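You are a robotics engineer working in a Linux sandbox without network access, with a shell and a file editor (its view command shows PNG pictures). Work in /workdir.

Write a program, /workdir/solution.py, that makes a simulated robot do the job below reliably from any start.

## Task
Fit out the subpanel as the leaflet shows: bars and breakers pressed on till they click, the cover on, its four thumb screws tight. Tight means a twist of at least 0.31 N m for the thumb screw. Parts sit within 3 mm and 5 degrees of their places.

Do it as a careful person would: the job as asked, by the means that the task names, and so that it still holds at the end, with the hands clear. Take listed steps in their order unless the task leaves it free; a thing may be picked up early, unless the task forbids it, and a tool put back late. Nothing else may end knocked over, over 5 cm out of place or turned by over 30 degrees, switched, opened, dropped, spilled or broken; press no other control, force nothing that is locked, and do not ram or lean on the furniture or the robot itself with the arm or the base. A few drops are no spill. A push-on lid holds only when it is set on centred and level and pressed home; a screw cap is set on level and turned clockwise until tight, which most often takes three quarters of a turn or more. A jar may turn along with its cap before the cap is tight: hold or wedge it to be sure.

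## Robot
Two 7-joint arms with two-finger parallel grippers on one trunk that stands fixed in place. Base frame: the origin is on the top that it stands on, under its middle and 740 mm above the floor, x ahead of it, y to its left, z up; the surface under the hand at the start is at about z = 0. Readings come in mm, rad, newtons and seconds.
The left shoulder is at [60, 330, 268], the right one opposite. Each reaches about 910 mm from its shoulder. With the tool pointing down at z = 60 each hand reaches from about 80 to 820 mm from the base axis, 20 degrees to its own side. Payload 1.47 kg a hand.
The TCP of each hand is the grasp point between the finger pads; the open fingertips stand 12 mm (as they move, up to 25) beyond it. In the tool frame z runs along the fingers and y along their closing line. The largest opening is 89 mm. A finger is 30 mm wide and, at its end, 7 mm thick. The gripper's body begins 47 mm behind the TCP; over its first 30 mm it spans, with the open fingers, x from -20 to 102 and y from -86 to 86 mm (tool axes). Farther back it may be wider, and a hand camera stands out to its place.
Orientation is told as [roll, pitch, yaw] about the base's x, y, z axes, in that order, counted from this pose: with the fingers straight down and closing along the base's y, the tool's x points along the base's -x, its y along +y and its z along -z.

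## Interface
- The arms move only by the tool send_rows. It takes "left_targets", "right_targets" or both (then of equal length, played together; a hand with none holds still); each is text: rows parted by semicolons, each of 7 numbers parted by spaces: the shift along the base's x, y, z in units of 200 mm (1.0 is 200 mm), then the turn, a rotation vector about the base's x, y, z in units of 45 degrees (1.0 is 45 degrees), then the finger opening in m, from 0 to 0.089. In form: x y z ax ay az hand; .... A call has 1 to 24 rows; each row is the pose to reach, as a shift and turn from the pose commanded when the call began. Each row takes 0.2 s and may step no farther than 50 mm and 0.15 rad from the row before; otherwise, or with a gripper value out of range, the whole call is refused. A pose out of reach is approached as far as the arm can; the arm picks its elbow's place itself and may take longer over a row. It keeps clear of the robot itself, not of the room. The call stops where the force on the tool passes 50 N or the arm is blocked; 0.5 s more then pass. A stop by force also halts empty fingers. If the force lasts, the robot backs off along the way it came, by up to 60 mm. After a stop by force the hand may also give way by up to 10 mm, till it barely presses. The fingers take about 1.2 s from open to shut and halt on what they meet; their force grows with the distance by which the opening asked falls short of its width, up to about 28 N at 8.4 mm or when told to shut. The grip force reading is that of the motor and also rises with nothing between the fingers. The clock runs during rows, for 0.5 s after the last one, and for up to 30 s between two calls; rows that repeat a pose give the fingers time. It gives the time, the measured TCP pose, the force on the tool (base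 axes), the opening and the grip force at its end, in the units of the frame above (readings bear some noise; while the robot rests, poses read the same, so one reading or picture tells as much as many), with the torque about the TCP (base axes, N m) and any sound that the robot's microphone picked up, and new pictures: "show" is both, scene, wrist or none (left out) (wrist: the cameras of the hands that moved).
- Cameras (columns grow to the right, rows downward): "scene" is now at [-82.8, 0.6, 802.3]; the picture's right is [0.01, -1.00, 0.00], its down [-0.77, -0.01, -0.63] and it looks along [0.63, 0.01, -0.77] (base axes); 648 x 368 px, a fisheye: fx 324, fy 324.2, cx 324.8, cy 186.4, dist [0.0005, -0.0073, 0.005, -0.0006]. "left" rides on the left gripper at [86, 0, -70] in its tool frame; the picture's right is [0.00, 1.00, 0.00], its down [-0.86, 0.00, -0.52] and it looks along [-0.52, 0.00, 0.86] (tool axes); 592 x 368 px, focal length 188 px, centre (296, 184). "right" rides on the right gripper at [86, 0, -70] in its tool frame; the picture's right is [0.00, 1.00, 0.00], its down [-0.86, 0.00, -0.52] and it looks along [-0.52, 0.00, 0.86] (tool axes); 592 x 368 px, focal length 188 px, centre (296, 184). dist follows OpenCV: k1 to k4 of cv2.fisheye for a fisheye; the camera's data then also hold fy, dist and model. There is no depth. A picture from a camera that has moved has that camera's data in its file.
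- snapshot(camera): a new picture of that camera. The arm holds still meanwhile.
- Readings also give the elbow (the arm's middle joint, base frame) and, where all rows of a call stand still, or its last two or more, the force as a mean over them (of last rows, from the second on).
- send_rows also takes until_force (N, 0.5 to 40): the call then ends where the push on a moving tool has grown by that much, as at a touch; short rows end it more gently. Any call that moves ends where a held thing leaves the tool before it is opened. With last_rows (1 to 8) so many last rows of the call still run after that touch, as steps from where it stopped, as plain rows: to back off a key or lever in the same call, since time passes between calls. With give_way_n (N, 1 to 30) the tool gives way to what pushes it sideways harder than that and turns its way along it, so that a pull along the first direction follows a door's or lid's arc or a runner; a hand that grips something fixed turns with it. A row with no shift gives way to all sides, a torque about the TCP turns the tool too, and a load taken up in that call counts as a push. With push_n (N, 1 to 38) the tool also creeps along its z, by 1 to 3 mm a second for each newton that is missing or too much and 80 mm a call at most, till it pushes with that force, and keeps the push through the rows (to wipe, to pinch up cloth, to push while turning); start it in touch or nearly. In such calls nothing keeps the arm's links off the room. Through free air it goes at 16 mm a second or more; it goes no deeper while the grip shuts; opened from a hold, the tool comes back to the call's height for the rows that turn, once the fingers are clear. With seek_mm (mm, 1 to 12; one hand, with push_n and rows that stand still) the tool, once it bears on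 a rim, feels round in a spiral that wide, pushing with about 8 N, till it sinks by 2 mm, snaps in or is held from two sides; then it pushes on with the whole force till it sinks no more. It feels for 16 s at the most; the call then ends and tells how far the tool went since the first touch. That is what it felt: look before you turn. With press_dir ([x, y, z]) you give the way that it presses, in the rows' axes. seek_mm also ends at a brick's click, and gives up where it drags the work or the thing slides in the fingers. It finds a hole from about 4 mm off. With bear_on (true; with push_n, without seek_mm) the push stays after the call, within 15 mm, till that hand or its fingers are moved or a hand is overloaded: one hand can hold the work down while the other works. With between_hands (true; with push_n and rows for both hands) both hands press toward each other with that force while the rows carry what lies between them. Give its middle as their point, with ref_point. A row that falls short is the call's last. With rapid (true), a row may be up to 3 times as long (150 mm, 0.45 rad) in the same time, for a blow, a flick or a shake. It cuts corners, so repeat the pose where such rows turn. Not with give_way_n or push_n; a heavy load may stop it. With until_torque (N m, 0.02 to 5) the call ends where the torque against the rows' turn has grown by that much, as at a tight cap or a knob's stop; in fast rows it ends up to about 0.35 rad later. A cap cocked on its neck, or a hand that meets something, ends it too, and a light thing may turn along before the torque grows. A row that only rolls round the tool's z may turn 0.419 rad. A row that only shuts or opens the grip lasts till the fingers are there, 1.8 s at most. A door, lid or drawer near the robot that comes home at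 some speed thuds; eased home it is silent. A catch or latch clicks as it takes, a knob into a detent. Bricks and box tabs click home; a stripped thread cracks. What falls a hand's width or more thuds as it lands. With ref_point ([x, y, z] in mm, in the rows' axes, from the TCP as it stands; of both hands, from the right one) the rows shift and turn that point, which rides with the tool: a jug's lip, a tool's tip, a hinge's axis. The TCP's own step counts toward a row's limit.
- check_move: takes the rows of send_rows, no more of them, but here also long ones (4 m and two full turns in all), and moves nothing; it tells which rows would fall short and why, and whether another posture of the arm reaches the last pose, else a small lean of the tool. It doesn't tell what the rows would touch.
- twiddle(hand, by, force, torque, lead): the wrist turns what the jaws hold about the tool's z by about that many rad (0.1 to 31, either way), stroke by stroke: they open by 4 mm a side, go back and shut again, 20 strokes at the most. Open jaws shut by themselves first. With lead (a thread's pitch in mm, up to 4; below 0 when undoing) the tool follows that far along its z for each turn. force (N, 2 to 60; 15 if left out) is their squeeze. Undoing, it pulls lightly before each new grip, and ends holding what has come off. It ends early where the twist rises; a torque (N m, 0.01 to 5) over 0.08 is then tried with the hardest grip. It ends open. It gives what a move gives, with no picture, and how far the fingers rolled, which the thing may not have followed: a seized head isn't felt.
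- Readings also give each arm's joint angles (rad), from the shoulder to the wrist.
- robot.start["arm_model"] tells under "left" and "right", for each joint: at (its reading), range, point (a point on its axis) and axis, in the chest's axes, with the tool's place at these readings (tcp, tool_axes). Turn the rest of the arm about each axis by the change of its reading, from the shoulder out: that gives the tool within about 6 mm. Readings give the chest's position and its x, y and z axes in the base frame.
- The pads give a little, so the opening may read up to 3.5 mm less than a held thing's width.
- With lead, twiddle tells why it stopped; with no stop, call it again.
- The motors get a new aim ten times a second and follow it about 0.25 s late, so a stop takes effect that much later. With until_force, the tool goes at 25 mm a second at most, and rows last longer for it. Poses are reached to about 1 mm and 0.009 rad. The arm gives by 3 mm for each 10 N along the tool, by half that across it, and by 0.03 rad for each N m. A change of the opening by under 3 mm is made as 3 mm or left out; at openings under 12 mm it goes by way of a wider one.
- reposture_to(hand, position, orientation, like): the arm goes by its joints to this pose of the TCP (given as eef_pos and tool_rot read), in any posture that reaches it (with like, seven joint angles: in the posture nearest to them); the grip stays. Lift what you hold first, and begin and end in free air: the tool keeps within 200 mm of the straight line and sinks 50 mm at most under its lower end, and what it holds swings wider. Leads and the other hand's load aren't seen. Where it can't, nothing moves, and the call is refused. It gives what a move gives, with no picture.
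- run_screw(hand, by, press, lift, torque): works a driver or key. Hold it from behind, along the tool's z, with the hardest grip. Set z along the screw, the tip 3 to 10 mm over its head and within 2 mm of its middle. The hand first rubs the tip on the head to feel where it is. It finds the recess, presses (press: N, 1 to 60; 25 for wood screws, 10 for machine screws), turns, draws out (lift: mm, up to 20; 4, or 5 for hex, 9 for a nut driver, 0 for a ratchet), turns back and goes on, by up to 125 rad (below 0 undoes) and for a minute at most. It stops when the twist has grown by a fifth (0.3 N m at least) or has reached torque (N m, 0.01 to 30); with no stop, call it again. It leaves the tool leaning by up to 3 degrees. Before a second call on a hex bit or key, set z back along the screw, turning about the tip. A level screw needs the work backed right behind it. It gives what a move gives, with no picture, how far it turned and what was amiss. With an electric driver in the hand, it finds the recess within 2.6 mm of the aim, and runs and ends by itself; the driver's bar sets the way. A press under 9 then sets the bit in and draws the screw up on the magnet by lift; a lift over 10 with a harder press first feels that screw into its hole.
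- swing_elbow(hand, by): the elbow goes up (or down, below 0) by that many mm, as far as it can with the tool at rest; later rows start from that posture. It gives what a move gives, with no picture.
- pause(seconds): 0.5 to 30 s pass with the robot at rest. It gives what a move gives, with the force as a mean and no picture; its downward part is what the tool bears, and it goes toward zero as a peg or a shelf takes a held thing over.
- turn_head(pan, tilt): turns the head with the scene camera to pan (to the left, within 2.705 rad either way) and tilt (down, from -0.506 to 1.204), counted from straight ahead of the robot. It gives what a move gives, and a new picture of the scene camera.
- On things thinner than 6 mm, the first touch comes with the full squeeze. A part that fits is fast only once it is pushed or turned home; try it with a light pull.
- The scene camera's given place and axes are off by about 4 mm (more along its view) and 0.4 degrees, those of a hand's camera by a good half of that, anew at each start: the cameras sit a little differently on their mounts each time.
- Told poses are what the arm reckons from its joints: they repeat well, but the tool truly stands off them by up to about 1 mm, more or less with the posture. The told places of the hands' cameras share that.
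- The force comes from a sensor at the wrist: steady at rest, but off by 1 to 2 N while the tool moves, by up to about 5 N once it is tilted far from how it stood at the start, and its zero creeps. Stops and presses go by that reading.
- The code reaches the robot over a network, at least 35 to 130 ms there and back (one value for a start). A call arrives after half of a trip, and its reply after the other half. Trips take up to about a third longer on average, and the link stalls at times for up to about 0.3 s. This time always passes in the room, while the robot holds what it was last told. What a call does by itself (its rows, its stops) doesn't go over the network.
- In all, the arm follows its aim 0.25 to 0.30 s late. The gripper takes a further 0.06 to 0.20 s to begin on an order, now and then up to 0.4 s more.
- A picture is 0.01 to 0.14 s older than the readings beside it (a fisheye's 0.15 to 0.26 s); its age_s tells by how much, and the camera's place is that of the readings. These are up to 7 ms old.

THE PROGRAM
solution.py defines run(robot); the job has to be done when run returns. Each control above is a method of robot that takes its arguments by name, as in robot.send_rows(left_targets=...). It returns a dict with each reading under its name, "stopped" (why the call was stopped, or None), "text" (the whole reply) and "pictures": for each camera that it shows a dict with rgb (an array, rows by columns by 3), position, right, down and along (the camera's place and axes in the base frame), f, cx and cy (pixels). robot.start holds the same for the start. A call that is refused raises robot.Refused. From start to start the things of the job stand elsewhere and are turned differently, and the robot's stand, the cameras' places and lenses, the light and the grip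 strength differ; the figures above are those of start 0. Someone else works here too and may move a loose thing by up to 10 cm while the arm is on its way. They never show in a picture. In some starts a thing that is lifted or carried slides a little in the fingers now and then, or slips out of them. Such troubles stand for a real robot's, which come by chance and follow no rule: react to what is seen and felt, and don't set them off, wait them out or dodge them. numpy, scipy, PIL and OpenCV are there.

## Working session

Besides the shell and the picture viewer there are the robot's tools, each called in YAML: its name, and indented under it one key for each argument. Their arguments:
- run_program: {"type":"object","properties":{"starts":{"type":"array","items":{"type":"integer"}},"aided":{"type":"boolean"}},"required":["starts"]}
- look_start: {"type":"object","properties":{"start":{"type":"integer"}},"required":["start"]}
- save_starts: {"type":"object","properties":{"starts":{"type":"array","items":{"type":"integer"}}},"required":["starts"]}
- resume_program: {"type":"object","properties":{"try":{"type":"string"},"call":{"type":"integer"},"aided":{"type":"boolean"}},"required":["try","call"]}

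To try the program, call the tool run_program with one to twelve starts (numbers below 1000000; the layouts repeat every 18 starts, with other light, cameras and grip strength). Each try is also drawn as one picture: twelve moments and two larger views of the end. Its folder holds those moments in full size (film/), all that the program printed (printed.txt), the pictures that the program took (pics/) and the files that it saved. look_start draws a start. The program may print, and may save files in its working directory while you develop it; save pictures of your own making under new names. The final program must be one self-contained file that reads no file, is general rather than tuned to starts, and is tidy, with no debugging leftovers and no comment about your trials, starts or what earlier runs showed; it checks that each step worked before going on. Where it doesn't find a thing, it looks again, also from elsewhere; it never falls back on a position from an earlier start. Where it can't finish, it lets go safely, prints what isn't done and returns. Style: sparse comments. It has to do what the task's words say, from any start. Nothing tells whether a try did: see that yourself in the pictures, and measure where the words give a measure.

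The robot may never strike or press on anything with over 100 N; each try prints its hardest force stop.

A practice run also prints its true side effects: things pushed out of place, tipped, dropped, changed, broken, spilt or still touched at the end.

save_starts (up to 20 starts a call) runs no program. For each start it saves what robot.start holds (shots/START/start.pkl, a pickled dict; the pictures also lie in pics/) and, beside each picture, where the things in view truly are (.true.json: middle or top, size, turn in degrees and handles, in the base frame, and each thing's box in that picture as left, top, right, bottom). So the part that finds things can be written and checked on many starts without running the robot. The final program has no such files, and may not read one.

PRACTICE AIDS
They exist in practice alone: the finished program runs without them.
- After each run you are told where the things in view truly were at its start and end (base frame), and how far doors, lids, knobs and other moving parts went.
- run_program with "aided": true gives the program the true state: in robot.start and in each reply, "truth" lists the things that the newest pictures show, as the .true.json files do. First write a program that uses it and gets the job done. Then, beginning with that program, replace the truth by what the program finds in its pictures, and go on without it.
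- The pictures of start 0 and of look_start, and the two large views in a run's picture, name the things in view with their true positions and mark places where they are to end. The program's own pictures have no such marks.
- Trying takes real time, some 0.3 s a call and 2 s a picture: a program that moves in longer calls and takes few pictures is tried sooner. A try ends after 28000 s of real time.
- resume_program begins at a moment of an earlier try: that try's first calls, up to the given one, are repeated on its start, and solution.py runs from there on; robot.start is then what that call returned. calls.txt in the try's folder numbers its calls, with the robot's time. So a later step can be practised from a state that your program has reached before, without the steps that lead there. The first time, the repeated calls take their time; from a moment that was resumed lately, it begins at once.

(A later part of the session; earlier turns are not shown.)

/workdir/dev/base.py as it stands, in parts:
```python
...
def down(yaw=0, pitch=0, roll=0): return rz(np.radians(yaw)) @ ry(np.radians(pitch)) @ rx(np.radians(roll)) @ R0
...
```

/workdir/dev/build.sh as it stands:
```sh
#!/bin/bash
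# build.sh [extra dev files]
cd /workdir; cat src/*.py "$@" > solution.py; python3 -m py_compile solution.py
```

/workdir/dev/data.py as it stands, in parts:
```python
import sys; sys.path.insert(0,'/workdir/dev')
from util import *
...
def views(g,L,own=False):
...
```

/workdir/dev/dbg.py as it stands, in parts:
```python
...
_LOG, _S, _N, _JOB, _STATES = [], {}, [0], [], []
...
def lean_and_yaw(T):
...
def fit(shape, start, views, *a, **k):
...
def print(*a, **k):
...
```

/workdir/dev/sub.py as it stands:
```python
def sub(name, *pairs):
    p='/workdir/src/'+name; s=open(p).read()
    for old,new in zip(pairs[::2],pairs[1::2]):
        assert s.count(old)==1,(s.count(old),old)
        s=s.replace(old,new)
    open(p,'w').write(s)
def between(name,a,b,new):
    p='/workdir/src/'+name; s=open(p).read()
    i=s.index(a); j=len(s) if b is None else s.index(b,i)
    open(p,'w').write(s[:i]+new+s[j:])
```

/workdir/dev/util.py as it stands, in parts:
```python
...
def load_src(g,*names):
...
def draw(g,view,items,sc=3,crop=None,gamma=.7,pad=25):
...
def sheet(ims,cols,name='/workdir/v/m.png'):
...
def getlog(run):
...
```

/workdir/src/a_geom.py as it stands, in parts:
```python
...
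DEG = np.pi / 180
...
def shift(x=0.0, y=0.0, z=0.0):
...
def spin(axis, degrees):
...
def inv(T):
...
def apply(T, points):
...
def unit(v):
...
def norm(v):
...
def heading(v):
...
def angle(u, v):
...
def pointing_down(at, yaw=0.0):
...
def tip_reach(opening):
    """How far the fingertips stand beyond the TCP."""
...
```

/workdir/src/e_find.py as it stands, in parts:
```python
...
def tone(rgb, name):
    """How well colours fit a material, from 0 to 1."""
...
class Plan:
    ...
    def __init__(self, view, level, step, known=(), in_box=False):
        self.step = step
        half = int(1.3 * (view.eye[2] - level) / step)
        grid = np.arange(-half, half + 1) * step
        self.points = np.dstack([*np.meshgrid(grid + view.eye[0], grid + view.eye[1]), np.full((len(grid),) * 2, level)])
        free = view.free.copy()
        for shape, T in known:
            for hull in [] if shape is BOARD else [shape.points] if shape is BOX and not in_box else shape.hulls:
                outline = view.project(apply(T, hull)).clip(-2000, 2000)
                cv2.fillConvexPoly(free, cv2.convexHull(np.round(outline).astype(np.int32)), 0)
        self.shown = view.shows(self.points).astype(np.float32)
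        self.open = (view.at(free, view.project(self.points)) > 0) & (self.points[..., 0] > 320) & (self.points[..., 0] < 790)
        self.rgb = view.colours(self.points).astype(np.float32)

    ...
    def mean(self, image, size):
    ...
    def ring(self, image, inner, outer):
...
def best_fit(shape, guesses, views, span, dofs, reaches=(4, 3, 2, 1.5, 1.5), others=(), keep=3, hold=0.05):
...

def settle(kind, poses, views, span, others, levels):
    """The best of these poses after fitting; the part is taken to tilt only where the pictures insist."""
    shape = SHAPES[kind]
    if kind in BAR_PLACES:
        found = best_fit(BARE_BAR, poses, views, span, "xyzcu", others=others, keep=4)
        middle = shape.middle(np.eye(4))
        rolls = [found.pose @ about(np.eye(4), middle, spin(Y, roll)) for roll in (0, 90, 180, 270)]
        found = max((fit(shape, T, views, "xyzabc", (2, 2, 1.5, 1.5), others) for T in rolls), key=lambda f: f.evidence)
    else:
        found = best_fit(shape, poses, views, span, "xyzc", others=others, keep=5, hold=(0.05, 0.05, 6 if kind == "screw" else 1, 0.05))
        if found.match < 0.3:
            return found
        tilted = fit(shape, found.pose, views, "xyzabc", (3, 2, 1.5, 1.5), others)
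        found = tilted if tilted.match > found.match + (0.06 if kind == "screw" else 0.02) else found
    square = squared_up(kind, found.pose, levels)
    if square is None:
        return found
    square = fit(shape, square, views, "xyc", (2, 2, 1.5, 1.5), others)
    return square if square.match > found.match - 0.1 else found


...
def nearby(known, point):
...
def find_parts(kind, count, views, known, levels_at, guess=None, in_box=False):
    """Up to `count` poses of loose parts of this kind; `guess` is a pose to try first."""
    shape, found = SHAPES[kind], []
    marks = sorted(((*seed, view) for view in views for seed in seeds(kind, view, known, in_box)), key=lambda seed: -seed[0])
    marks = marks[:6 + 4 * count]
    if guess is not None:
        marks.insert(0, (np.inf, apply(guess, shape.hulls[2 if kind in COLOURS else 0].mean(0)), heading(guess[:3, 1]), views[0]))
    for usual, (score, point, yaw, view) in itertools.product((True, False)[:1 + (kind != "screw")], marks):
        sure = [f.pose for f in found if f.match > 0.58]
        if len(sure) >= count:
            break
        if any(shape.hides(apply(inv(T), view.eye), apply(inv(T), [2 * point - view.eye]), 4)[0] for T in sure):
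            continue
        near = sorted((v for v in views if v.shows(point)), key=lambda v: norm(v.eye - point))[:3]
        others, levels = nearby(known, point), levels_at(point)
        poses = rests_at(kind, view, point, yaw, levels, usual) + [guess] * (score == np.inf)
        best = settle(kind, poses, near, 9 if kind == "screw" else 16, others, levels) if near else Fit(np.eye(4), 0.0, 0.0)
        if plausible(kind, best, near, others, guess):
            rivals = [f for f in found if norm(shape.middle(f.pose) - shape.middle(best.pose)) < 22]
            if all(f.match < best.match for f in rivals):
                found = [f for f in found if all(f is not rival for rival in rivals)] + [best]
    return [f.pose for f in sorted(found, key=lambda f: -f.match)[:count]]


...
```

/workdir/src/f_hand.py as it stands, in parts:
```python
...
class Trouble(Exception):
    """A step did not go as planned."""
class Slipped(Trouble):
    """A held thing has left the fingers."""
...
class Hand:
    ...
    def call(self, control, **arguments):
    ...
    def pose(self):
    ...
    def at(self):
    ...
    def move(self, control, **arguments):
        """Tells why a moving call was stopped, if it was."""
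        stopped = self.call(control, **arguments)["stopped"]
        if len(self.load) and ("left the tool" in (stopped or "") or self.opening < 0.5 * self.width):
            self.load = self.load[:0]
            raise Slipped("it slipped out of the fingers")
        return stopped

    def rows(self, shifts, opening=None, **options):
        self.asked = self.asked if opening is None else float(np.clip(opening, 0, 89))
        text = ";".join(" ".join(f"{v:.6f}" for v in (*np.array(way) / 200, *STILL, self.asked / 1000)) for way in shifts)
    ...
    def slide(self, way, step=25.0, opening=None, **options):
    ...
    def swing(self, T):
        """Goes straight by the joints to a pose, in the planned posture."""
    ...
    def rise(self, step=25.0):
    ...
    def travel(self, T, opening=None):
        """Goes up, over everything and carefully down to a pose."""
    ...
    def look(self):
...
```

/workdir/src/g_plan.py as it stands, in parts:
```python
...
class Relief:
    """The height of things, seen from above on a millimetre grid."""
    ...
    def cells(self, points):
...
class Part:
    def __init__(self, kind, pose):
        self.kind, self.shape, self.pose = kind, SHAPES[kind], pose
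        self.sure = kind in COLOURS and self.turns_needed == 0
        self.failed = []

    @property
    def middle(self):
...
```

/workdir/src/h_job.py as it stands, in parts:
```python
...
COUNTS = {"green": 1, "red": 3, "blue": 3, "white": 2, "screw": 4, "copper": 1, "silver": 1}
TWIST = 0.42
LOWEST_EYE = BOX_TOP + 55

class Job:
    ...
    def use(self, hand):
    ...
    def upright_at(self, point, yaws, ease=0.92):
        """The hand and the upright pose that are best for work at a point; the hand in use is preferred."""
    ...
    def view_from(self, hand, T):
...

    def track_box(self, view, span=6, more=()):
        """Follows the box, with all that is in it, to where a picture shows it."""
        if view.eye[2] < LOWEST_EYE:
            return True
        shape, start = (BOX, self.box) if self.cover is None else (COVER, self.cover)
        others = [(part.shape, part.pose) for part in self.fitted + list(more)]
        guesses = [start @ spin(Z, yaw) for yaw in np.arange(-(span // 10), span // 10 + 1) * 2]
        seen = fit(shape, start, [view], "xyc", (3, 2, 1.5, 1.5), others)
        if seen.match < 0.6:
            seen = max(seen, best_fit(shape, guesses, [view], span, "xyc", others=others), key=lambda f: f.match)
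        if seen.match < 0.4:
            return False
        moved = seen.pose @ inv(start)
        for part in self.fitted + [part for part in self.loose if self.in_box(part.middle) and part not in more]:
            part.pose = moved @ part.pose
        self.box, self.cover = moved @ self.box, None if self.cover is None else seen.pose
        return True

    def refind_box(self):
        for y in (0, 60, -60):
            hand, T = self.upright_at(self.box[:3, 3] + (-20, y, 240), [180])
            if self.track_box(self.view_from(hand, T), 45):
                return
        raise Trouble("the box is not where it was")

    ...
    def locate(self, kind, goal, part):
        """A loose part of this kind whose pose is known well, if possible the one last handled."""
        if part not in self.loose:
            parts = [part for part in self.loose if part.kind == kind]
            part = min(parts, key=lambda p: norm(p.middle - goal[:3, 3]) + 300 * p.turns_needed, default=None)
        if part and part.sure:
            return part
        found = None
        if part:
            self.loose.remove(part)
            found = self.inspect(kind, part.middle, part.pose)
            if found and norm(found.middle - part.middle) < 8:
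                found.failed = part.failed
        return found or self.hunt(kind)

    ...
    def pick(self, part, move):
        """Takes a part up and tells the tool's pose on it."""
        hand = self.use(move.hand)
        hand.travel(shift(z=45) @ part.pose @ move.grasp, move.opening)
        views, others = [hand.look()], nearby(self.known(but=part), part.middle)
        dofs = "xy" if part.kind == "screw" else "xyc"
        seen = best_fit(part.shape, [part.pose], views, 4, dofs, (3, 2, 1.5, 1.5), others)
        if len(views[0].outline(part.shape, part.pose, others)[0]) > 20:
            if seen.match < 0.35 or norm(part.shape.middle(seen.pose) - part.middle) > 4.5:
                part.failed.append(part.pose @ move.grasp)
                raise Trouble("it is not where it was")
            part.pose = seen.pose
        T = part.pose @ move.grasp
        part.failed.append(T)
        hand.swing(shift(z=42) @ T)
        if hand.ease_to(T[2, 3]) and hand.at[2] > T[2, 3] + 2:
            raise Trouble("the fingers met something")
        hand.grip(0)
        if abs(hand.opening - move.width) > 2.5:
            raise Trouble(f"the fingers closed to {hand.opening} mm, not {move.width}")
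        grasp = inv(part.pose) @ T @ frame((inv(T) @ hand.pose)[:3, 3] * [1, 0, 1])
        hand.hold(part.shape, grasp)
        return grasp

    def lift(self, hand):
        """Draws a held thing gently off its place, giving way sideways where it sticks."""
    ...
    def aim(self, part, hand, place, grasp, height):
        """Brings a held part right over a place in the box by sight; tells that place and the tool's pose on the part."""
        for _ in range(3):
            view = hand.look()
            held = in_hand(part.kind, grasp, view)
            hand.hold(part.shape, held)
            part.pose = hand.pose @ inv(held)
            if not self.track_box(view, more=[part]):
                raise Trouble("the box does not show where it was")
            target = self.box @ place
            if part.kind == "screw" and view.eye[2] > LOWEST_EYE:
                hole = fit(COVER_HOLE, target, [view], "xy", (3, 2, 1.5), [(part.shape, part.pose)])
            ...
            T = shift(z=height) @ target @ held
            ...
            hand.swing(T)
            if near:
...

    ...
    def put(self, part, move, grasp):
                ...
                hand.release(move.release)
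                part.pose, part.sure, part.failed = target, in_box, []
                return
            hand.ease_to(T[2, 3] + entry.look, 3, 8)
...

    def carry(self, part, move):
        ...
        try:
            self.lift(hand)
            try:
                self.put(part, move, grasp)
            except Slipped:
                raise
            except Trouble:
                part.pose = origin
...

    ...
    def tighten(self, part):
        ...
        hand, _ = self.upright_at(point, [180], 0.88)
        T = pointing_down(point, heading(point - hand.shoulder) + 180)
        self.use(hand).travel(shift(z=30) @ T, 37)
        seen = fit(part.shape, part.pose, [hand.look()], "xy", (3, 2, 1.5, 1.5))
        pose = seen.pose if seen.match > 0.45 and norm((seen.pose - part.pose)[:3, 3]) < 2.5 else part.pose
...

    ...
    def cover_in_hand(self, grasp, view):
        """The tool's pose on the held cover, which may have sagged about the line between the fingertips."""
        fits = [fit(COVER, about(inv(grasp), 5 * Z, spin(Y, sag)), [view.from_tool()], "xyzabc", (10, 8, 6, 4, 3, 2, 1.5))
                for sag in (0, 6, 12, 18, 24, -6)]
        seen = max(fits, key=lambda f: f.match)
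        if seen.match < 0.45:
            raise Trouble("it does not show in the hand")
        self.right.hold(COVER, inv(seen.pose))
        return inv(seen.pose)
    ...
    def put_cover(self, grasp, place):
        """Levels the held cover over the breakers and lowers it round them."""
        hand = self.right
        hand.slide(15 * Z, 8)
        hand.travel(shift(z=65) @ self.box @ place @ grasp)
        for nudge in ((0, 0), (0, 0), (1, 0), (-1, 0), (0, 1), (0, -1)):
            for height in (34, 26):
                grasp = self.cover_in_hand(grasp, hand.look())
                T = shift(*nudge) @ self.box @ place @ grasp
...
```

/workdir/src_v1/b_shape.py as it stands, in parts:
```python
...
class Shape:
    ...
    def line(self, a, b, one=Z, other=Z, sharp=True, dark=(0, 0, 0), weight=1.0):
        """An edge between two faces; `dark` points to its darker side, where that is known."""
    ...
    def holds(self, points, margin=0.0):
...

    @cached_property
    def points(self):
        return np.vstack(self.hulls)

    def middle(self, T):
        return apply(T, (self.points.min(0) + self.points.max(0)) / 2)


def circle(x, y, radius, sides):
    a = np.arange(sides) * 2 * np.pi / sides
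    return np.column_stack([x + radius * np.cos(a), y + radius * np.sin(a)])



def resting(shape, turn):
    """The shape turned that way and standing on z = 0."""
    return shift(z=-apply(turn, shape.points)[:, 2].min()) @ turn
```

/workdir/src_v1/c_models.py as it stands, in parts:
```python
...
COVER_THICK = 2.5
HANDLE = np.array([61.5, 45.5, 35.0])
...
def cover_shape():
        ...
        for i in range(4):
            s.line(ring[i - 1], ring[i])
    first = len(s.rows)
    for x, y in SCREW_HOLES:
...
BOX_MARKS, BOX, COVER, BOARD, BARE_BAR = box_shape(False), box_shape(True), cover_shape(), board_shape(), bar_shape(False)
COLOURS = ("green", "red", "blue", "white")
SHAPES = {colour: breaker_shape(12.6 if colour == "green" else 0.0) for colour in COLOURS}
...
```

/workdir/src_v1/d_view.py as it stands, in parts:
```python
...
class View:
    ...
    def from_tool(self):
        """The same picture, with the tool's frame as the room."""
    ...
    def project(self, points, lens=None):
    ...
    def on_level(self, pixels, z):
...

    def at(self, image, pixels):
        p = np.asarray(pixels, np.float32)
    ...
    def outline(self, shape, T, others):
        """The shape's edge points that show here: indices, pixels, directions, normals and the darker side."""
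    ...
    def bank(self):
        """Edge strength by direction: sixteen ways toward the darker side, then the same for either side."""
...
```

View /workdir/v/m.png

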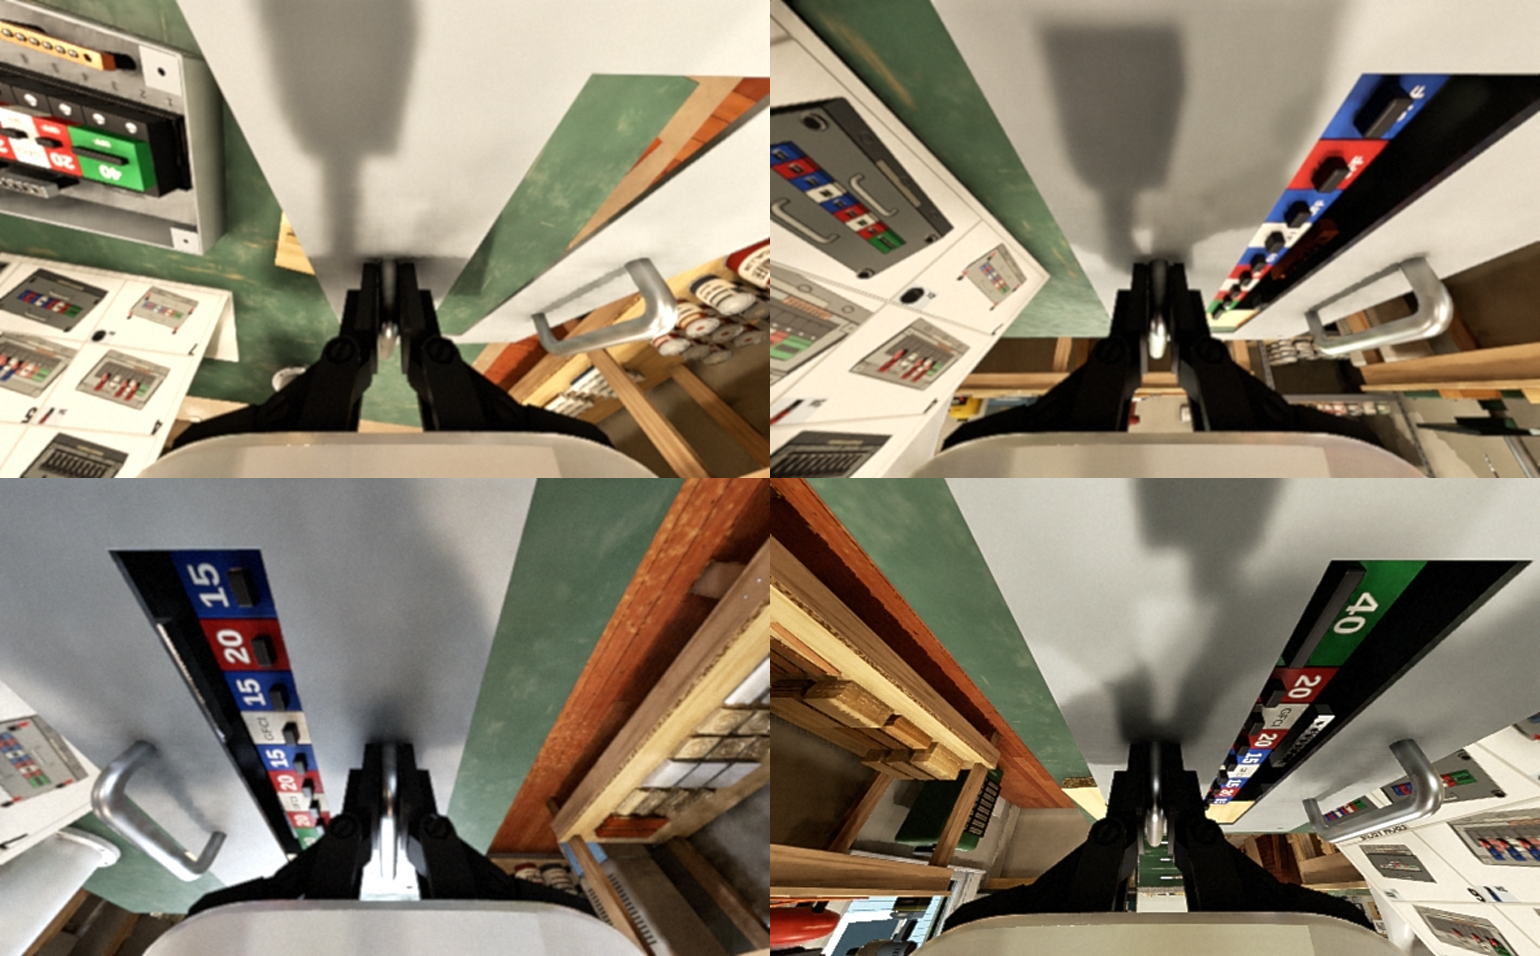

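```bash
cd /workdir
sed -n 410,418p runs/020_start5/calls.txt | cut -c1-200
cat > dev/t9.py <<'EOF'

def run(robot):
    job = Job(robot); _S.update(job.shared)
    h = job.right; h.asked = 37
    T = h.pose
    yaw = lean_and_yaw(T)[1]
    for off, by in ((90, 3.0), (90, 7), (60, 12.5), (90, 12.5)):
        h.swing(pointing_down(T[:3, 3], yaw + off))
        h.move("twiddle", hand="right", by=by, force=15, torque=TWIST, lead=1.0)
EOF
dev/build.sh dev/dbg.py dev/t9.py
```

```text
410 787.9 s reposture_to
411 788.7 s send_rows
412 789.8 s send_rows
413 790.0 s snapshot
414 790.9 s reposture_to
415 793.7 s send_rows
416 858.7 s twiddle
417 885.0 s twiddle
418 886.0 s send_rows
```

resume_program:
  try: "020_start5"
  call: 415
  aided: true

```text
start 5: the program ran to its end; ended at 898 s after 8 calls; force stops 0; side effects: none; picture: runs/021_start5/film.png
truly, at the start (base frame, mm): dead front cover middle [509.0, -512.0, 38.0], turned 118.0 degrees; double breaker middle [403.0, 293.0, 51.0], turned 90.0 degrees; plug-on breaker middle [518.0, 97.0, 51.0], turned 90.0 degrees; plug-on breaker middle [518.0, 313.0, 51.0], turned 90.0 degrees; plug-on breaker middle [403.0, 97.0, 51.0], turned 90.0 degrees; plug-on breaker middle [518.0, 151.0, 51.0], turned 90.0 degrees; plug-on breaker middle [403.0, 160.0, 51.0], turned 90.0 degrees; plug-on breaker middle [518.0, 259.0, 51.0], turned 90.0 degrees; plug-on breaker middle [518.0, 205.0, 51.0], turned 90.0 degrees; plug-on breaker middle [403.0, 223.0, 51.0], turned 90.0 degrees; neutral bar middle [655.0, 269.0, 24.0], turned 90.0 degrees; ground bar middle [674.0, 161.0, 24.0], turned -57.0 degrees; thumb screw middle [603.0, 115.0, 21.0], turned 90.0 degrees; thumb screw middle [600.0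, 62.0, 12.0], turned -1.0 degrees; thumb screw middle [603.0, 235.0, 21.0], turned 90.0 degrees; thumb screw middle [603.0, 391.0, 14.0], turned -54.0 degrees
truly, at the end (base frame, mm): dead front cover middle [498.0, -120.0, 74.0], turned 90.0 degrees; double breaker middle [498.0, -221.0, 47.0], turned 90.0 degrees; plug-on breaker middle [498.0, -183.0, 47.0], turned 90.0 degrees; plug-on breaker middle [498.0, -157.0, 47.0], turned 90.0 degrees; plug-on breaker middle [498.0, -132.0, 47.0], turned 90.0 degrees; plug-on breaker middle [498.0, -107.0, 47.0], turned 90.0 degrees; plug-on breaker middle [498.0, -81.0, 47.0], turned 90.0 degrees; plug-on breaker middle [497.0, -5.0, 47.0], turned 90.0 degrees; plug-on breaker middle [498.0, -30.0, 47.0], turned 90.0 degrees; plug-on breaker middle [498.0, -56.0, 47.0], turned 90.0 degrees; neutral bar middle [426.0, -74.0, 36.0], turned -90.0 degrees; ground bar middle [572.0, -164.0, 36.0], turned -90.0 degrees; thumb screw middle [581.0, -267.0, 62.0], turned -73.0 degrees; thumb screw middle [600.0, 62.0, 12.0], turned -1.0 degrees; thumb screw middle [603.0, 235.0, 21.0], turned 90.0 degrees; thumb screw middle [603.0, 391.0, 14.0], turned -54.0 degrees
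```

```bash
cd /workdir && cat runs/021_start5/trace.txt | cut -c1-330
```

```text
 796 #1     . r swing [ 579.8 -267.4   91.8] ln [ 0. -0.] yaw -83 F [ 0.3  0.3 -0.2] op 37.5 J [ 25  21 -20 115  10  46 -97]
 805 #2     . r  [ 580.8 -267.5   91.9] ln [-0.  0.] yaw 105 F [ 0.3  0.2 -0.1] op 37.5 fingers rolled: 3.002 strokes: 2 J [ 35  23 -30 114  16  47  71]
 809 #3     . r swing [ 580.3 -267.4   92.2] ln [-0. -0.] yaw -83 F [ 0.3  0.2 -0.1] op 37.5 J [ 25  21 -20 114  10  46 -97]
 830 #4     . r  [ 580.4 -266.6   91.1] ln [0. 0.] yaw 56 F [0.3 0.3 0. ] op 37.5 fingers rolled: 6.999 strokes: 3 J [ 45  27 -41 113  23  49 115]
 834 #5     . r swing [ 580.1 -267.6   91.8] ln [-0.  0.] yaw -113 F [ 0.3  0.2 -0.1] op 37.5 J [ 25  21 -19 114   9  46 -67]
 877 #6     . r  [ 580.5 -267.4   90.7] ln [-0.  0.] yaw 70 F [ 0.3  0.2 -0.1] op 37.5 fingers rolled: 12.497 strokes: 5 J [ 33  23 -28 114  14  47 107]
 882 #7     . r swing [ 579.7 -267.4   91.9] ln [-0. -0.] yaw -83 F [0.3 0.3 0.1] op 37.5 J [ 24  21 -18 115   9  46 -96]
 898 #8     . r  [ 580.2 -267.3   91.3] ln [-0.  0.] yaw 167 F [0.2 0.3 0. ] T [-40.  20.  10.] op 37.5 fingers rolled: 2.758 strokes: 3 stopped: the twist at the wrist rose to the torque asked for J [ 35  23 -30 114  15  47   9]
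```

```bash
cd /workdir && cat > /tmp/e.py <<'EOF'
import sys; sys.path.insert(0,'/workdir/dev')
from sub import *
sub('h_job.py',
'''        T = pointing_down(point, heading(point - hand.shoulder) + 180)
        self.use(hand).travel(shift(z=30) @ T, 37)
''','''        T = pointing_down(point, heading(point - hand.shoulder) + 180 + STROKE / 2)
        self.use(hand).travel(shift(z=30) @ T, 37)
''',
'''        for _ in range(3):
            stopped = hand.move("twiddle", hand=hand.name, by=31, force=15, torque=TWIST, lead=1.0)
            if stopped:
                break
''','''        for n in range(1, 13):
            stopped = hand.move("twiddle", hand=hand.name, by=STROKE * DEG, force=15, torque=TWIST, lead=1.0)
            if stopped:
                break
            hand.swing(shift(z=-min(0.4 * n, 2.5)) @ T)
''',
'TWIST = 0.42\n','TWIST, STROKE = 0.42, 220\n',
'''        if len(views[0].outline(part.shape, part.pose, others)[0]) > 20:
            if seen.match < 0.35 or norm(part.shape.middle(seen.pose) - part.middle) > 4.5:
                part.failed.append(part.pose @ move.grasp)
                raise Trouble("it is not where it was")
            part.pose = seen.pose
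''','''        if seen.match > 0.35 and norm(part.shape.middle(seen.pose) - part.middle) < 4.5:
            part.pose = seen.pose
        elif not part.doubted and len(views[0].outline(part.shape, part.pose, others)[0]) > 20:
            part.doubted = True
            raise Trouble("it is not where it was")
''',
'''                found.failed = part.failed
''','''                found.failed, found.doubted = part.failed, part.doubted
''',
'''                part.pose, part.sure, part.failed = target, in_box, []
''','''                part.pose, part.sure, part.failed, part.doubted = target, in_box, [], False
''',
'''        seen = max(fits, key=lambda f: f.match)
        if seen.match < 0.45:
            raise Trouble("it does not show in the hand")
''','''        start = max(fits, key=lambda f: f.match).pose
        fits = [fit(COVER, start @ shift(y=slide), [view.from_tool()], "xyzabc", (5, 3, 2, 1.5)) for slide in range(-16, 17, 4)]
        seen = max(fits, key=lambda f: f.match)
        if seen.match < 0.45:
            raise Trouble("it does not show in the hand")
''',
'''                for sag in (0, 6, 12, 18, 24, -6)]''','''                for sag in range(-12, 31, 6)]''',
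'''        self.lift(hand)
        for _ in range(2):
            grasp = self.cover_in_hand(grasp, hand.look())
            hand.rise(8)
        return grasp
''','''        self.lift(hand)
        return self.cover_in_hand(grasp, hand.look())
''',
'''        """Levels the held cover over the breakers and lowers it round them."""
        hand = self.right
        hand.slide(15 * Z, 8)
        hand.travel(shift(z=65) @ self.box @ place @ grasp)
        for nudge in ((0, 0), (0, 0), (1, 0), (-1, 0), (0, 1), (0, -1)):
            for height in (34, 26):
''','''        """Carries the cover high enough for it to sag on the way, levels it and lowers it round the breakers."""
        hand = self.right
        hand.slide((0, 0, max(0, 290 - hand.at[2])), 8)
        hand.swing(shift(z=150) @ self.box @ place @ grasp)
        for n, nudge in enumerate(((0, 0), (0, 0), (0, 1.2), (0, -1.2), (1, 0), (-1, 0))):
            for height in (110, 60, 34, 26)[2 * bool(n):]:
''',
'''            hand, T = self.upright_at(self.box[:3, 3] + (-20, y, 240), [180])
            if self.track_box(self.view_from(hand, T), 45):
                return
''','''            hand, T = self.upright_at(self.box[:3, 3] + (-20, y, 240), [180])
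            if self.track_box(self.view_from(hand, T), wide=True):
                return
''',
'def track_box(self, view, span=6, more=()):','def track_box(self, view, wide=False, more=()):',
'''        guesses = [start @ spin(Z, yaw) for yaw in np.arange(-(span // 10), span // 10 + 1) * 2]
''','''        places = itertools.product((-75, 0, 75), (-75, 0, 75), range(-16, 17, 2)) if wide else [(0, 0, 0)]
        guesses = [start @ shift(x, y) @ spin(Z, yaw) for x, y, yaw in places]
''',
'best_fit(shape, guesses, [view], span, "xyc", others=others)','best_fit(shape, guesses, [view], 38 if wide else 6, "xyc", others=others)')
sub('g_plan.py','        self.failed = []\n','        self.failed, self.doubted = [], False\n')
sub('f_hand.py','''            raise Slipped("it slipped out of the fingers")
''','''            raise Slipped("it slipped out of the fingers")
        if "arm was blocked" in (stopped or ""):
            self.call("swing_elbow", hand=self.name, by=80)
            raise Trouble(f"the {self.name} arm met something")
''')
sub('c_models.py','''            s.line(ring[i - 1], ring[i])
''','''            s.line(ring[i - 1], ring[i], weight=3 if x == 23 and i % 2 else 1)
''')
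sub('e_find.py','def settle(kind, poses, views, span, others, levels):','def settle(kind, poses, views, span, others, levels, guess=None):',
'''        found = max((fit(shape, T, views, "xyzabc", (2, 2, 1.5, 1.5), others) for T in rolls), key=lambda f: f.evidence)
''','''        fits = [fit(shape, T, views, "xyzabc", (2, 2, 1.5, 1.5), others) for T in rolls]
        # On end, its faces look much alike: it is taken to face as it was set down.
        stood = guess is not None and abs(guess[2, 1]) > 0.9
        found = max(fits, key=lambda f: f.evidence + 30 * (stood and angle(f.pose[:3, 2], guess[:3, 2]) < 30))
''',
'9 if kind == "screw" else 16, others, levels) if near','9 if kind == "screw" else 16, others, levels, guess) if near')
EOF
python3 /tmp/e.py; cat > dev/v2.py <<'EOF'
import sys; sys.path.insert(0,'/workdir/dev')
from data import *
load_src(globals())
class H:
    def hold(s,*a): pass
class J: right=H()
for run in sorted(glob.glob('runs/020_start*')):
    L=getlog(run); S=pickle.load(open(run+'/states.pkl','rb')); o=[]
    for k,l in enumerate(L):
        if l['tag'].startswith('pick_cover') and l['opening']>20:
            g=min([pointing_down((a * HANDLE[0], b * 35, COVER_THICK + 1 + tip_reach(10)), -90 * b) for a in (1, -1) for b in (1,)],key=lambda g: 0); gs=[pointing_down((a * HANDLE[0], 35, COVER_THICK + 1 + tip_reach(10)), -90) for a in (1,-1)]; first=True
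        elif l['tag'].startswith(('pick_cover','put_cover')) and len(o)<5:
            v=views(globals(),[l],True)[0]; x=[x for x in l['truth'] if x['name'].startswith('dead')][0]
            if first:
                g=min(gs,key=lambda g: norm(COVER.middle(l['tool']@inv(g))[:2]-x['centre'][:2])); first=False
            try: g=Job.cover_in_hand(J,g,v)
            except Trouble: o.append('none'); continue
            o.append(str((apply(l['tool']@inv(g),(0,0,19))-x['centre']).round(1)))
    print(run[9:],*o)
EOF
python3 dev/v2.py
```

```text
start0 [ 0.8 -0.8  1.2] [ 0.5 -0.3  1.2] [ 0.6 -0.7  0.8] [ 0.7 -0.7  0.5] [ 0.9 -0.2  0.3]
start1 [-0.  -0.1  0.7] [-0.7 -0.8  0.7] [-0.5  0.1  1.2] [-0.6 -0.7  1.4]
start10 [-0.  -0.6  2. ] [-0.3 -1.3  1.7] [ 0.5 -0.   2.3] [0.6 0.1 2.2] [0.2 0.2 3.6]
start11 [ 0.2 -1.1  1.6] [ 0.7 -0.5  1.4] [ 0.2 -0.2  2.1] [0.4 0.4 1.3]
start14 [-0.4 -0.2  1.2] [-0.1 -0.3  1.9] [-0.  -0.   1.3] [-0.1  0.2  1.1]
start16 [-0.7 -0.1  0.8] [-0.4  0.6  1. ] [-0.4  0.6  0.9] [-1.1 -0.2  0.7]
start17 [ 1.1 -0.9  2. ] [ 0.6 -1.2  1.1] [ 1.  -0.8  1.4] [ 0.5 -0.8  1.3]
start2 [ 0.3 -0.9  1.8] [ 0.7 -0.5  1.7] [ 0.6 -0.2  1.7] [-0.  -0.7  1.3]
start3
start5 [-0.7 -0.6  1.4] [-0.8 -0.2  1.7] [-1.4  0.3  1.4] [-1.6 -0.3  1.1]
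start7 [0.2 1.  2.6] [0.5 0.3 1.4] [0.  0.2 2. ] [ 0.2 -0.2  1.3]
start9 [ 0.  -0.   1.4] [-0.7  0.6  1.3] [-0.   0.7  1.6] [-0.2  0.6  1.6] [-0.8  0.5  0.7]
```

```bash
cd /workdir && cat > dev/v3.py <<'EOF'
import sys; sys.path.insert(0,'/workdir/dev')
from data import *
ims=[]
for run,ks in eval(sys.argv[1]):
    L=getlog('runs/'+run)
    for k in ks: ims.append(L[k]['rgb'][:305,:,::-1])
sheet(ims,int(sys.argv[2]) if len(sys.argv)>2 else 3)
EOF
python3 dev/v3.py "[('019_start3',(45,46,47)),('019_start9',(39,40,41)),('020_start17',(63,64,65))]"
```

```text
(no output)
```

View /workdir/v/m.png

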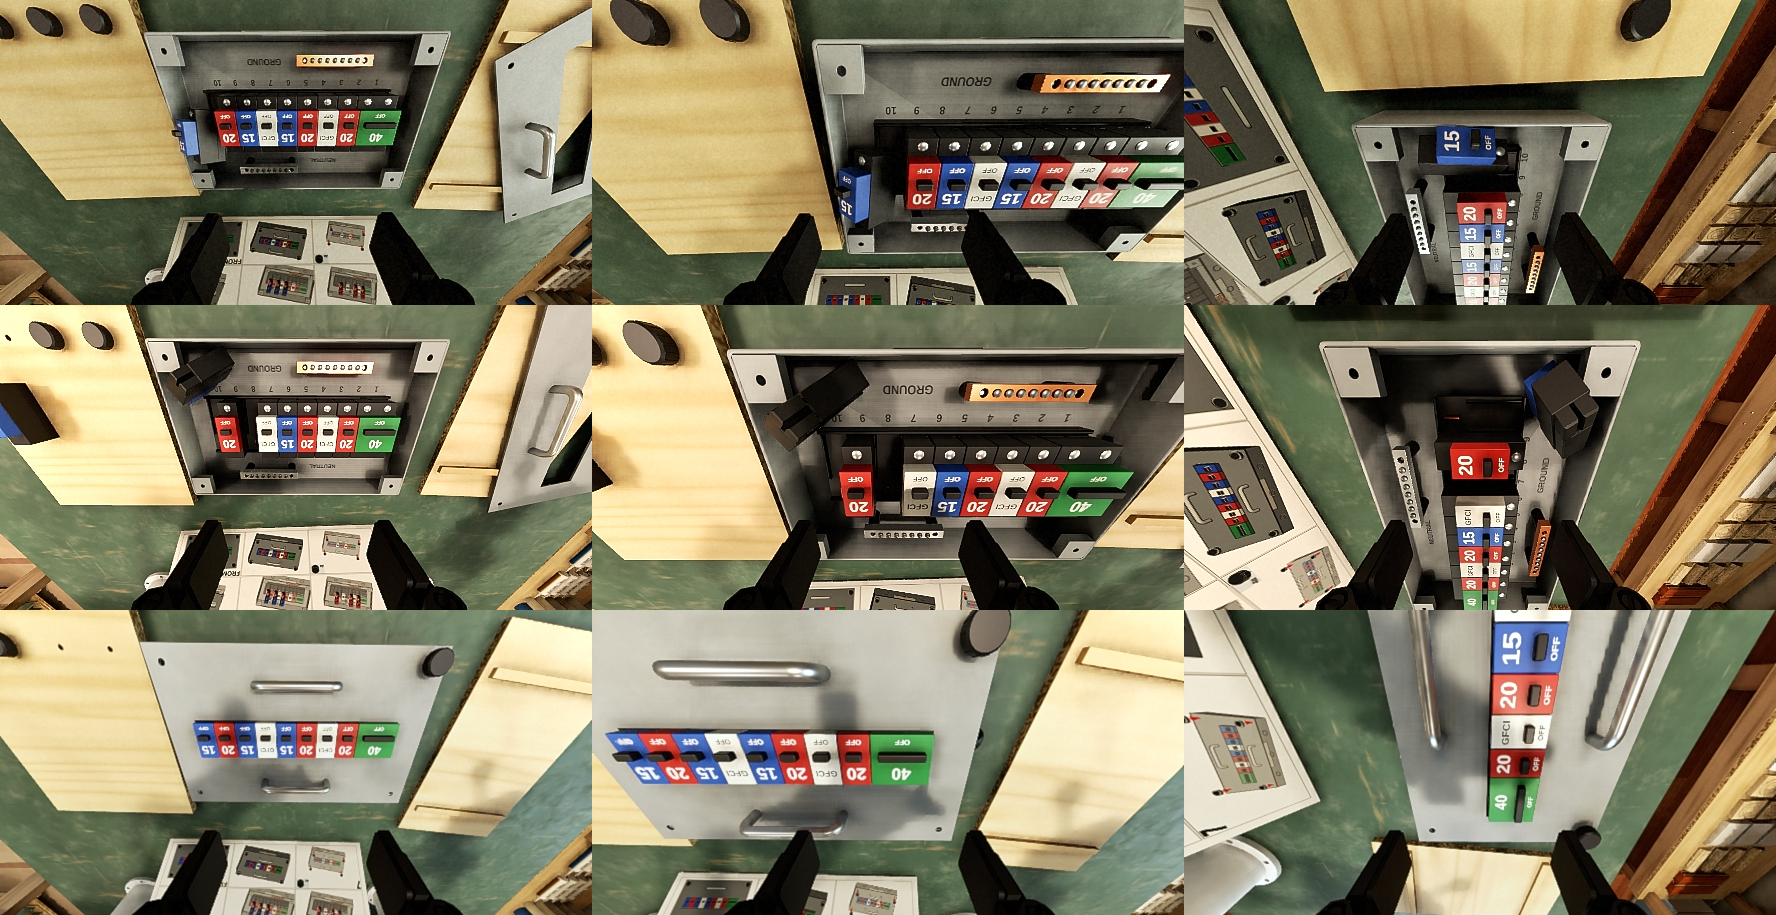

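```bash
cd /workdir && cat > dev/tum.py <<'EOF'

class Signs:
    """What in a picture speaks for or against an unknown part of some kind, given the things already known."""

    def __init__(self, view, kind, known, relief):
        self.view, self.shape = view, SHAPES[kind]
        pixels = np.dstack(np.meshgrid(*map(np.arange, view.size[::-1])))
        slope = view.on_level(pixels, 0) - view.eye
        self.ground = np.zeros(view.size, np.float32)
        for z in np.arange(2, 96, 2):
            self.ground[relief.height[relief.cells(view.eye + slope * (1 - z / view.eye[2]))] >= z] = z
        self.ground[view.free == 0] = 999
        rgb, unknown = view.img * view.gain, view.beside(known, True)
        names = ("black", kind) if kind in COLOURS else ("black" if kind == "screw" else kind,) * 2
        tones = [tone(rgb, name) for name in names]
        self.tones = np.array([np.minimum(2 * t - 1, np.where(unknown, most, 0.1 * most)) for t, most in zip(tones, (0.5, 1))])
        self.bank = np.array([cv2.dilate(layer.astype(np.int16), np.ones((3, 3))) for layer in view.bank])

    def lookup(self, points):
        pixels = self.view.project(points)
        u, v = ((pixels[..., k] + 0.5).astype(int).clip(0, self.view.size[1 - k] - 1) for k in (0, 1))
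        return pixels, u, v, points[..., 2] > self.ground[v, u] - 2

    def rate(self, poses, edges):
        R, at = poses[:, :3, :3].transpose(0, 2, 1), poses[:, None, :3, 3]
        eye = unit(np.einsum("ni,nij->nj", self.view.eye - poses[:, :3, 3], poses[:, :3, :3]) - self.shape.middle(np.eye(4)))
        points, normals, top = self.shape.skin
        _, u, v, shown = self.lookup(points @ R + at)
        score = (self.tones[top, v, u] * (1 + 2 * top) * shown * (eye @ normals.T).clip(0)).mean(1) * 4
        if edges:
            rows = self.shape.rows[::2]
            one, other = eye @ rows[:, 6:9].T, eye @ rows[:, 9:12].T
            pixels, u, v, shown = self.lookup(rows[:, :3] @ R + at)
            along = self.view.project((rows[:, :3] + rows[:, 3:6]) @ R + at) - pixels
            layer = 16 + np.round(np.arctan2(-along[..., 0], along[..., 1]) * 8 / np.pi).astype(int) % 8
            shown &= (one * other < 0) | ((one > 0) & (other > 0) & (rows[:, 15] > 0))
            score += edges * ((self.bank[layer, v, u] / 127 - 0.15) * shown).mean(1) * 2.5
        return score


def tumbled(kind, views, known, point, span, verbose=False):
    shape, relief, chance = SHAPES[kind], Relief(known), np.random.default_rng(0)
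    signs = [Signs(view, kind, known, relief) for view in views]
    middle = shape.middle(np.eye(4))

    def placed(turns, middles):
        poses = np.tile(np.eye(4), (len(middles), 1, 1))
        poses[:, :3, :3] = turns
        poses[:, :3, 3] = middles - turns @ middle
        return poses

    def sunk(poses):
        points = shape.skin[0][::3] @ poses[:, :3, :3].transpose(0, 2, 1) + poses[:, None, :3, 3]
        return relief.height[relief.cells(points)] - points[..., 2]

    def rate(poses, edges):
        depth = sunk(poses)
        return sum(s.rate(poses, edges) for s in signs) / len(signs) - 2 * (depth > 2).mean(1) + 0.01 * (depth.max(1) + 4).clip(None, 0)
    n = 12000
    poses = placed(Rotation.random(n, random_state=1).as_matrix(), point + chance.uniform(-span, span, (n, 3)) * [1, 1, 0])
    poses[:, 2, 3] += np.quantile(sunk(poses), 0.96, 1)
    scores = np.concatenate([rate(some, 0) for some in np.split(poses, 6)])
    for keep, step, edges in ((400, 9, 0), (250, 7, 0), (200, 5, 0.5), (150, 4, 1), (100, 3, 1), (80, 2.5, 1), (60, 2, 1), (50, 1.5, 1), (40, 1, 1)):
        poses = poses[np.argsort(-scores)[:keep]]
        brood = 2400 // keep
        steps = chance.normal(0, step, (keep, brood, 6)) * (np.arange(brood) > 0)[:, None]
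        steps = steps.reshape(-1, 6)
        parents = np.repeat(poses, brood, 0)
        poses = placed(Rotation.from_rotvec(steps[:, 3:] / 35).as_matrix() @ parents[:, :3, :3], parents[:, :3, 3] + parents[:, :3, :3] @ middle + 0.7 * steps[:, :3])
        scores = rate(poses, edges).reshape(keep, brood)
        poses, scores = poses.reshape(keep, brood, 4, 4)[np.arange(keep), scores.argmax(1)], scores.max(1)
    others = nearby(known, point)
    fits = [fit(shape, T, views, "xyzabc", (4, 3, 2, 1.5, 1.5), others) for T in poses[np.argsort(-scores)[:20]]]
    final = rate(np.array([f.pose for f in fits]), 0)
    if verbose:
        for f, s, c in list(zip(fits, np.sort(-scores), final))[:verbose]: print('   %.2f col %.2f m %.2f ev %.0f' % (-s, c, f.match, f.evidence), shape.middle(f.pose).round(), f.pose[:3, 2], f.pose[:3, 0])
    return max(zip(fits, final), key=lambda pair: pair[0].match + 0.5 * pair[1])
EOF
cat > /tmp/e.py <<'EOF'
import sys; sys.path.insert(0,'/workdir/dev')
from sub import *
sub('d_view.py','''    def at(self, image, pixels):''','''    def beside(self, known, in_box):
        """Where the picture shows none of the known things; the board, and the box's floor with `in_box`, are left open."""
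        free = self.free.copy()
        for shape, T in known:
            for hull in [] if shape is BOARD else [shape.points] if shape is BOX and not in_box else shape.hulls:
                outline = self.project(apply(T, hull)).clip(-2000, 2000)
                cv2.fillConvexPoly(free, cv2.convexHull(np.round(outline).astype(np.int32)), 0)
        return free

    def at(self, image, pixels):''')
sub('e_find.py','''        free = view.free.copy()
        for shape, T in known:
            for hull in [] if shape is BOARD else [shape.points] if shape is BOX and not in_box else shape.hulls:
                outline = view.project(apply(T, hull)).clip(-2000, 2000)
                cv2.fillConvexPoly(free, cv2.convexHull(np.round(outline).astype(np.int32)), 0)
''','''        free = view.beside(known, in_box)
''')
sub('b_shape.py','''    def middle(self, T):''','''    @cached_property
    def skin(self):
        """Points spread evenly over the outside, their normals, and the solid that each is on."""
        step, rows = np.ptp(self.points, axis=0).prod() ** (1 / 3) / 6.5, []
        for k, ((normals, offsets), hull) in enumerate(zip(self.solids, self.hulls)):
            low, high = hull.min(0), hull.max(0)
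            for normal, offset in zip(normals, offsets):
                counts = np.where(abs(normal) > 0.99, 1, np.ceil((high - low) / step)).astype(int)
                points = low + (np.indices(counts).reshape(3, -1).T + 0.5) / counts * (high - low)
                points = points[(abs(offset - points @ normal) < step / 2) | (abs(normal).max() > 0.99)]
                points += np.outer(offset - points @ normal, normal)
                points = points[(points @ normals.T < offsets + 0.01).all(1) & ~self.holds(points + 0.5 * normal)]
                rows += [(*point, *normal, k) for point in points]
        rows = np.array(rows)
        return rows[:, :3], rows[:, 3:6], (rows[:, 6] == 2).astype(int)

    def middle(self, T):''')
EOF
python3 /tmp/e.py; cat > dev/u1.py <<'EOF'
import sys,time; sys.path.insert(0,'/workdir/dev')
from data import *
load_src(globals()); exec(open('dev/tum.py').read())
print({k:len(s.skin[0]) for k,s in SHAPES.items()},{k:len(s.rows) for k,s in SHAPES.items()})
ims=[]
for run,ks,kind,pt in (('019_start3',(45,46,47),'blue',(490,90,40)),('019_start9',(39,40,41),'blue',(520,70,40))):
    L=getlog('runs/'+run); S=pickle.load(open('runs/%s/states.pkl'%run,'rb')); V=views(globals(),[L[k] for k in ks],True)
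    st=[s for s in S if s['call']<L[ks[0]]['call']][-1]
    known=[(BOX,st['box']),(BOARD,st['board'])]+[(SHAPES[k],T) for k,T in st['fitted']]
    t=time.time(); f,c=tumbled(kind,V,known,np.array(pt,float),70,8); print('%.1fs'%(time.time()-t),f.match,c,SHAPES[kind].middle(f.pose))
    ims+=[draw(globals(),v,[(SHAPES[kind],f.pose)],3,(160,140)) for v in V]
sheet(ims,3)
EOF
python3 dev/u1.py
```

```text
{'green': 316, 'red': 306, 'blue': 306, 'white': 306, 'silver': 448, 'copper': 448, 'screw': 216} {'green': 598, 'red': 458, 'blue': 458, 'white': 458, 'silver': 276, 'copper': 276, 'screw': 266}
   0.75 col 0.39 m 0.53 ev 105 [483. 117.  48.] [0.18 0.71 0.68] [ 0.98 -0.1  -0.15]
   0.75 col 0.30 m 0.50 ev 85 [483. 118.  48.] [0.17 0.69 0.7 ] [-0.99  0.09  0.14]
   0.73 col 0.30 m 0.51 ev 86 [483. 118.  48.] [0.17 0.69 0.7 ] [-0.99  0.1   0.14]
   0.71 col 0.30 m 0.50 ev 85 [483. 118.  48.] [0.17 0.69 0.7 ] [-0.99  0.09  0.14]
   0.70 col 0.39 m 0.57 ev 134 [483. 118.  48.] [0.17 0.69 0.7 ] [ 0.99 -0.09 -0.14]
   0.66 col 0.39 m 0.29 ev -79 [482. 115.  45.] [0.1  0.87 0.49] [-0.99  0.02  0.15]
   0.64 col 0.20 m 0.34 ev -48 [482. 122.  44.] [0.18 0.47 0.86] [ 0.98 -0.09 -0.15]
   0.64 col 0.39 m 0.38 ev -19 [484. 116.  49.] [0.12 0.8  0.58] [ 0.99 -0.07 -0.11]
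6.0s 0.5650254923260768 0.3928286918334458 [483.35 117.67  48.27]
   0.61 col 0.04 m 0.67 ev 145 [560. 104.  36.] [-0.41  0.6  -0.69] [ 0.38 -0.57 -0.73]
   0.59 col 0.18 m 0.50 ev 50 [558. 109.  37.] [-0.32  0.46 -0.83] [ 0.42 -0.72 -0.56]
   0.57 col 0.16 m 0.50 ev 50 [558. 109.  37.] [-0.32  0.45 -0.83] [-0.42  0.72  0.55]
   0.56 col 0.21 m 0.45 ev 25 [560. 108.  29.] [-0.25  0.36 -0.9 ] [-0.45  0.78  0.44]
   0.56 col 0.17 m 0.46 ev 31 [559. 109.  32.] [-0.29  0.41 -0.86] [-0.43  0.75  0.5 ]
   0.56 col 0.03 m 0.67 ev 145 [560. 104.  36.] [-0.41  0.59 -0.69] [-0.39  0.57  0.72]
   0.55 col 0.16 m 0.50 ev 50 [558. 109.  36.] [-0.32  0.45 -0.83] [ 0.41 -0.72 -0.55]
   0.55 col 0.05 m 0.66 ev 142 [560. 104.  36.] [-0.39  0.57 -0.72] [ 0.4 -0.6 -0.7]
5.8s 0.6663039912853628 0.042627443595258496 [560.14 104.3   35.84]
```

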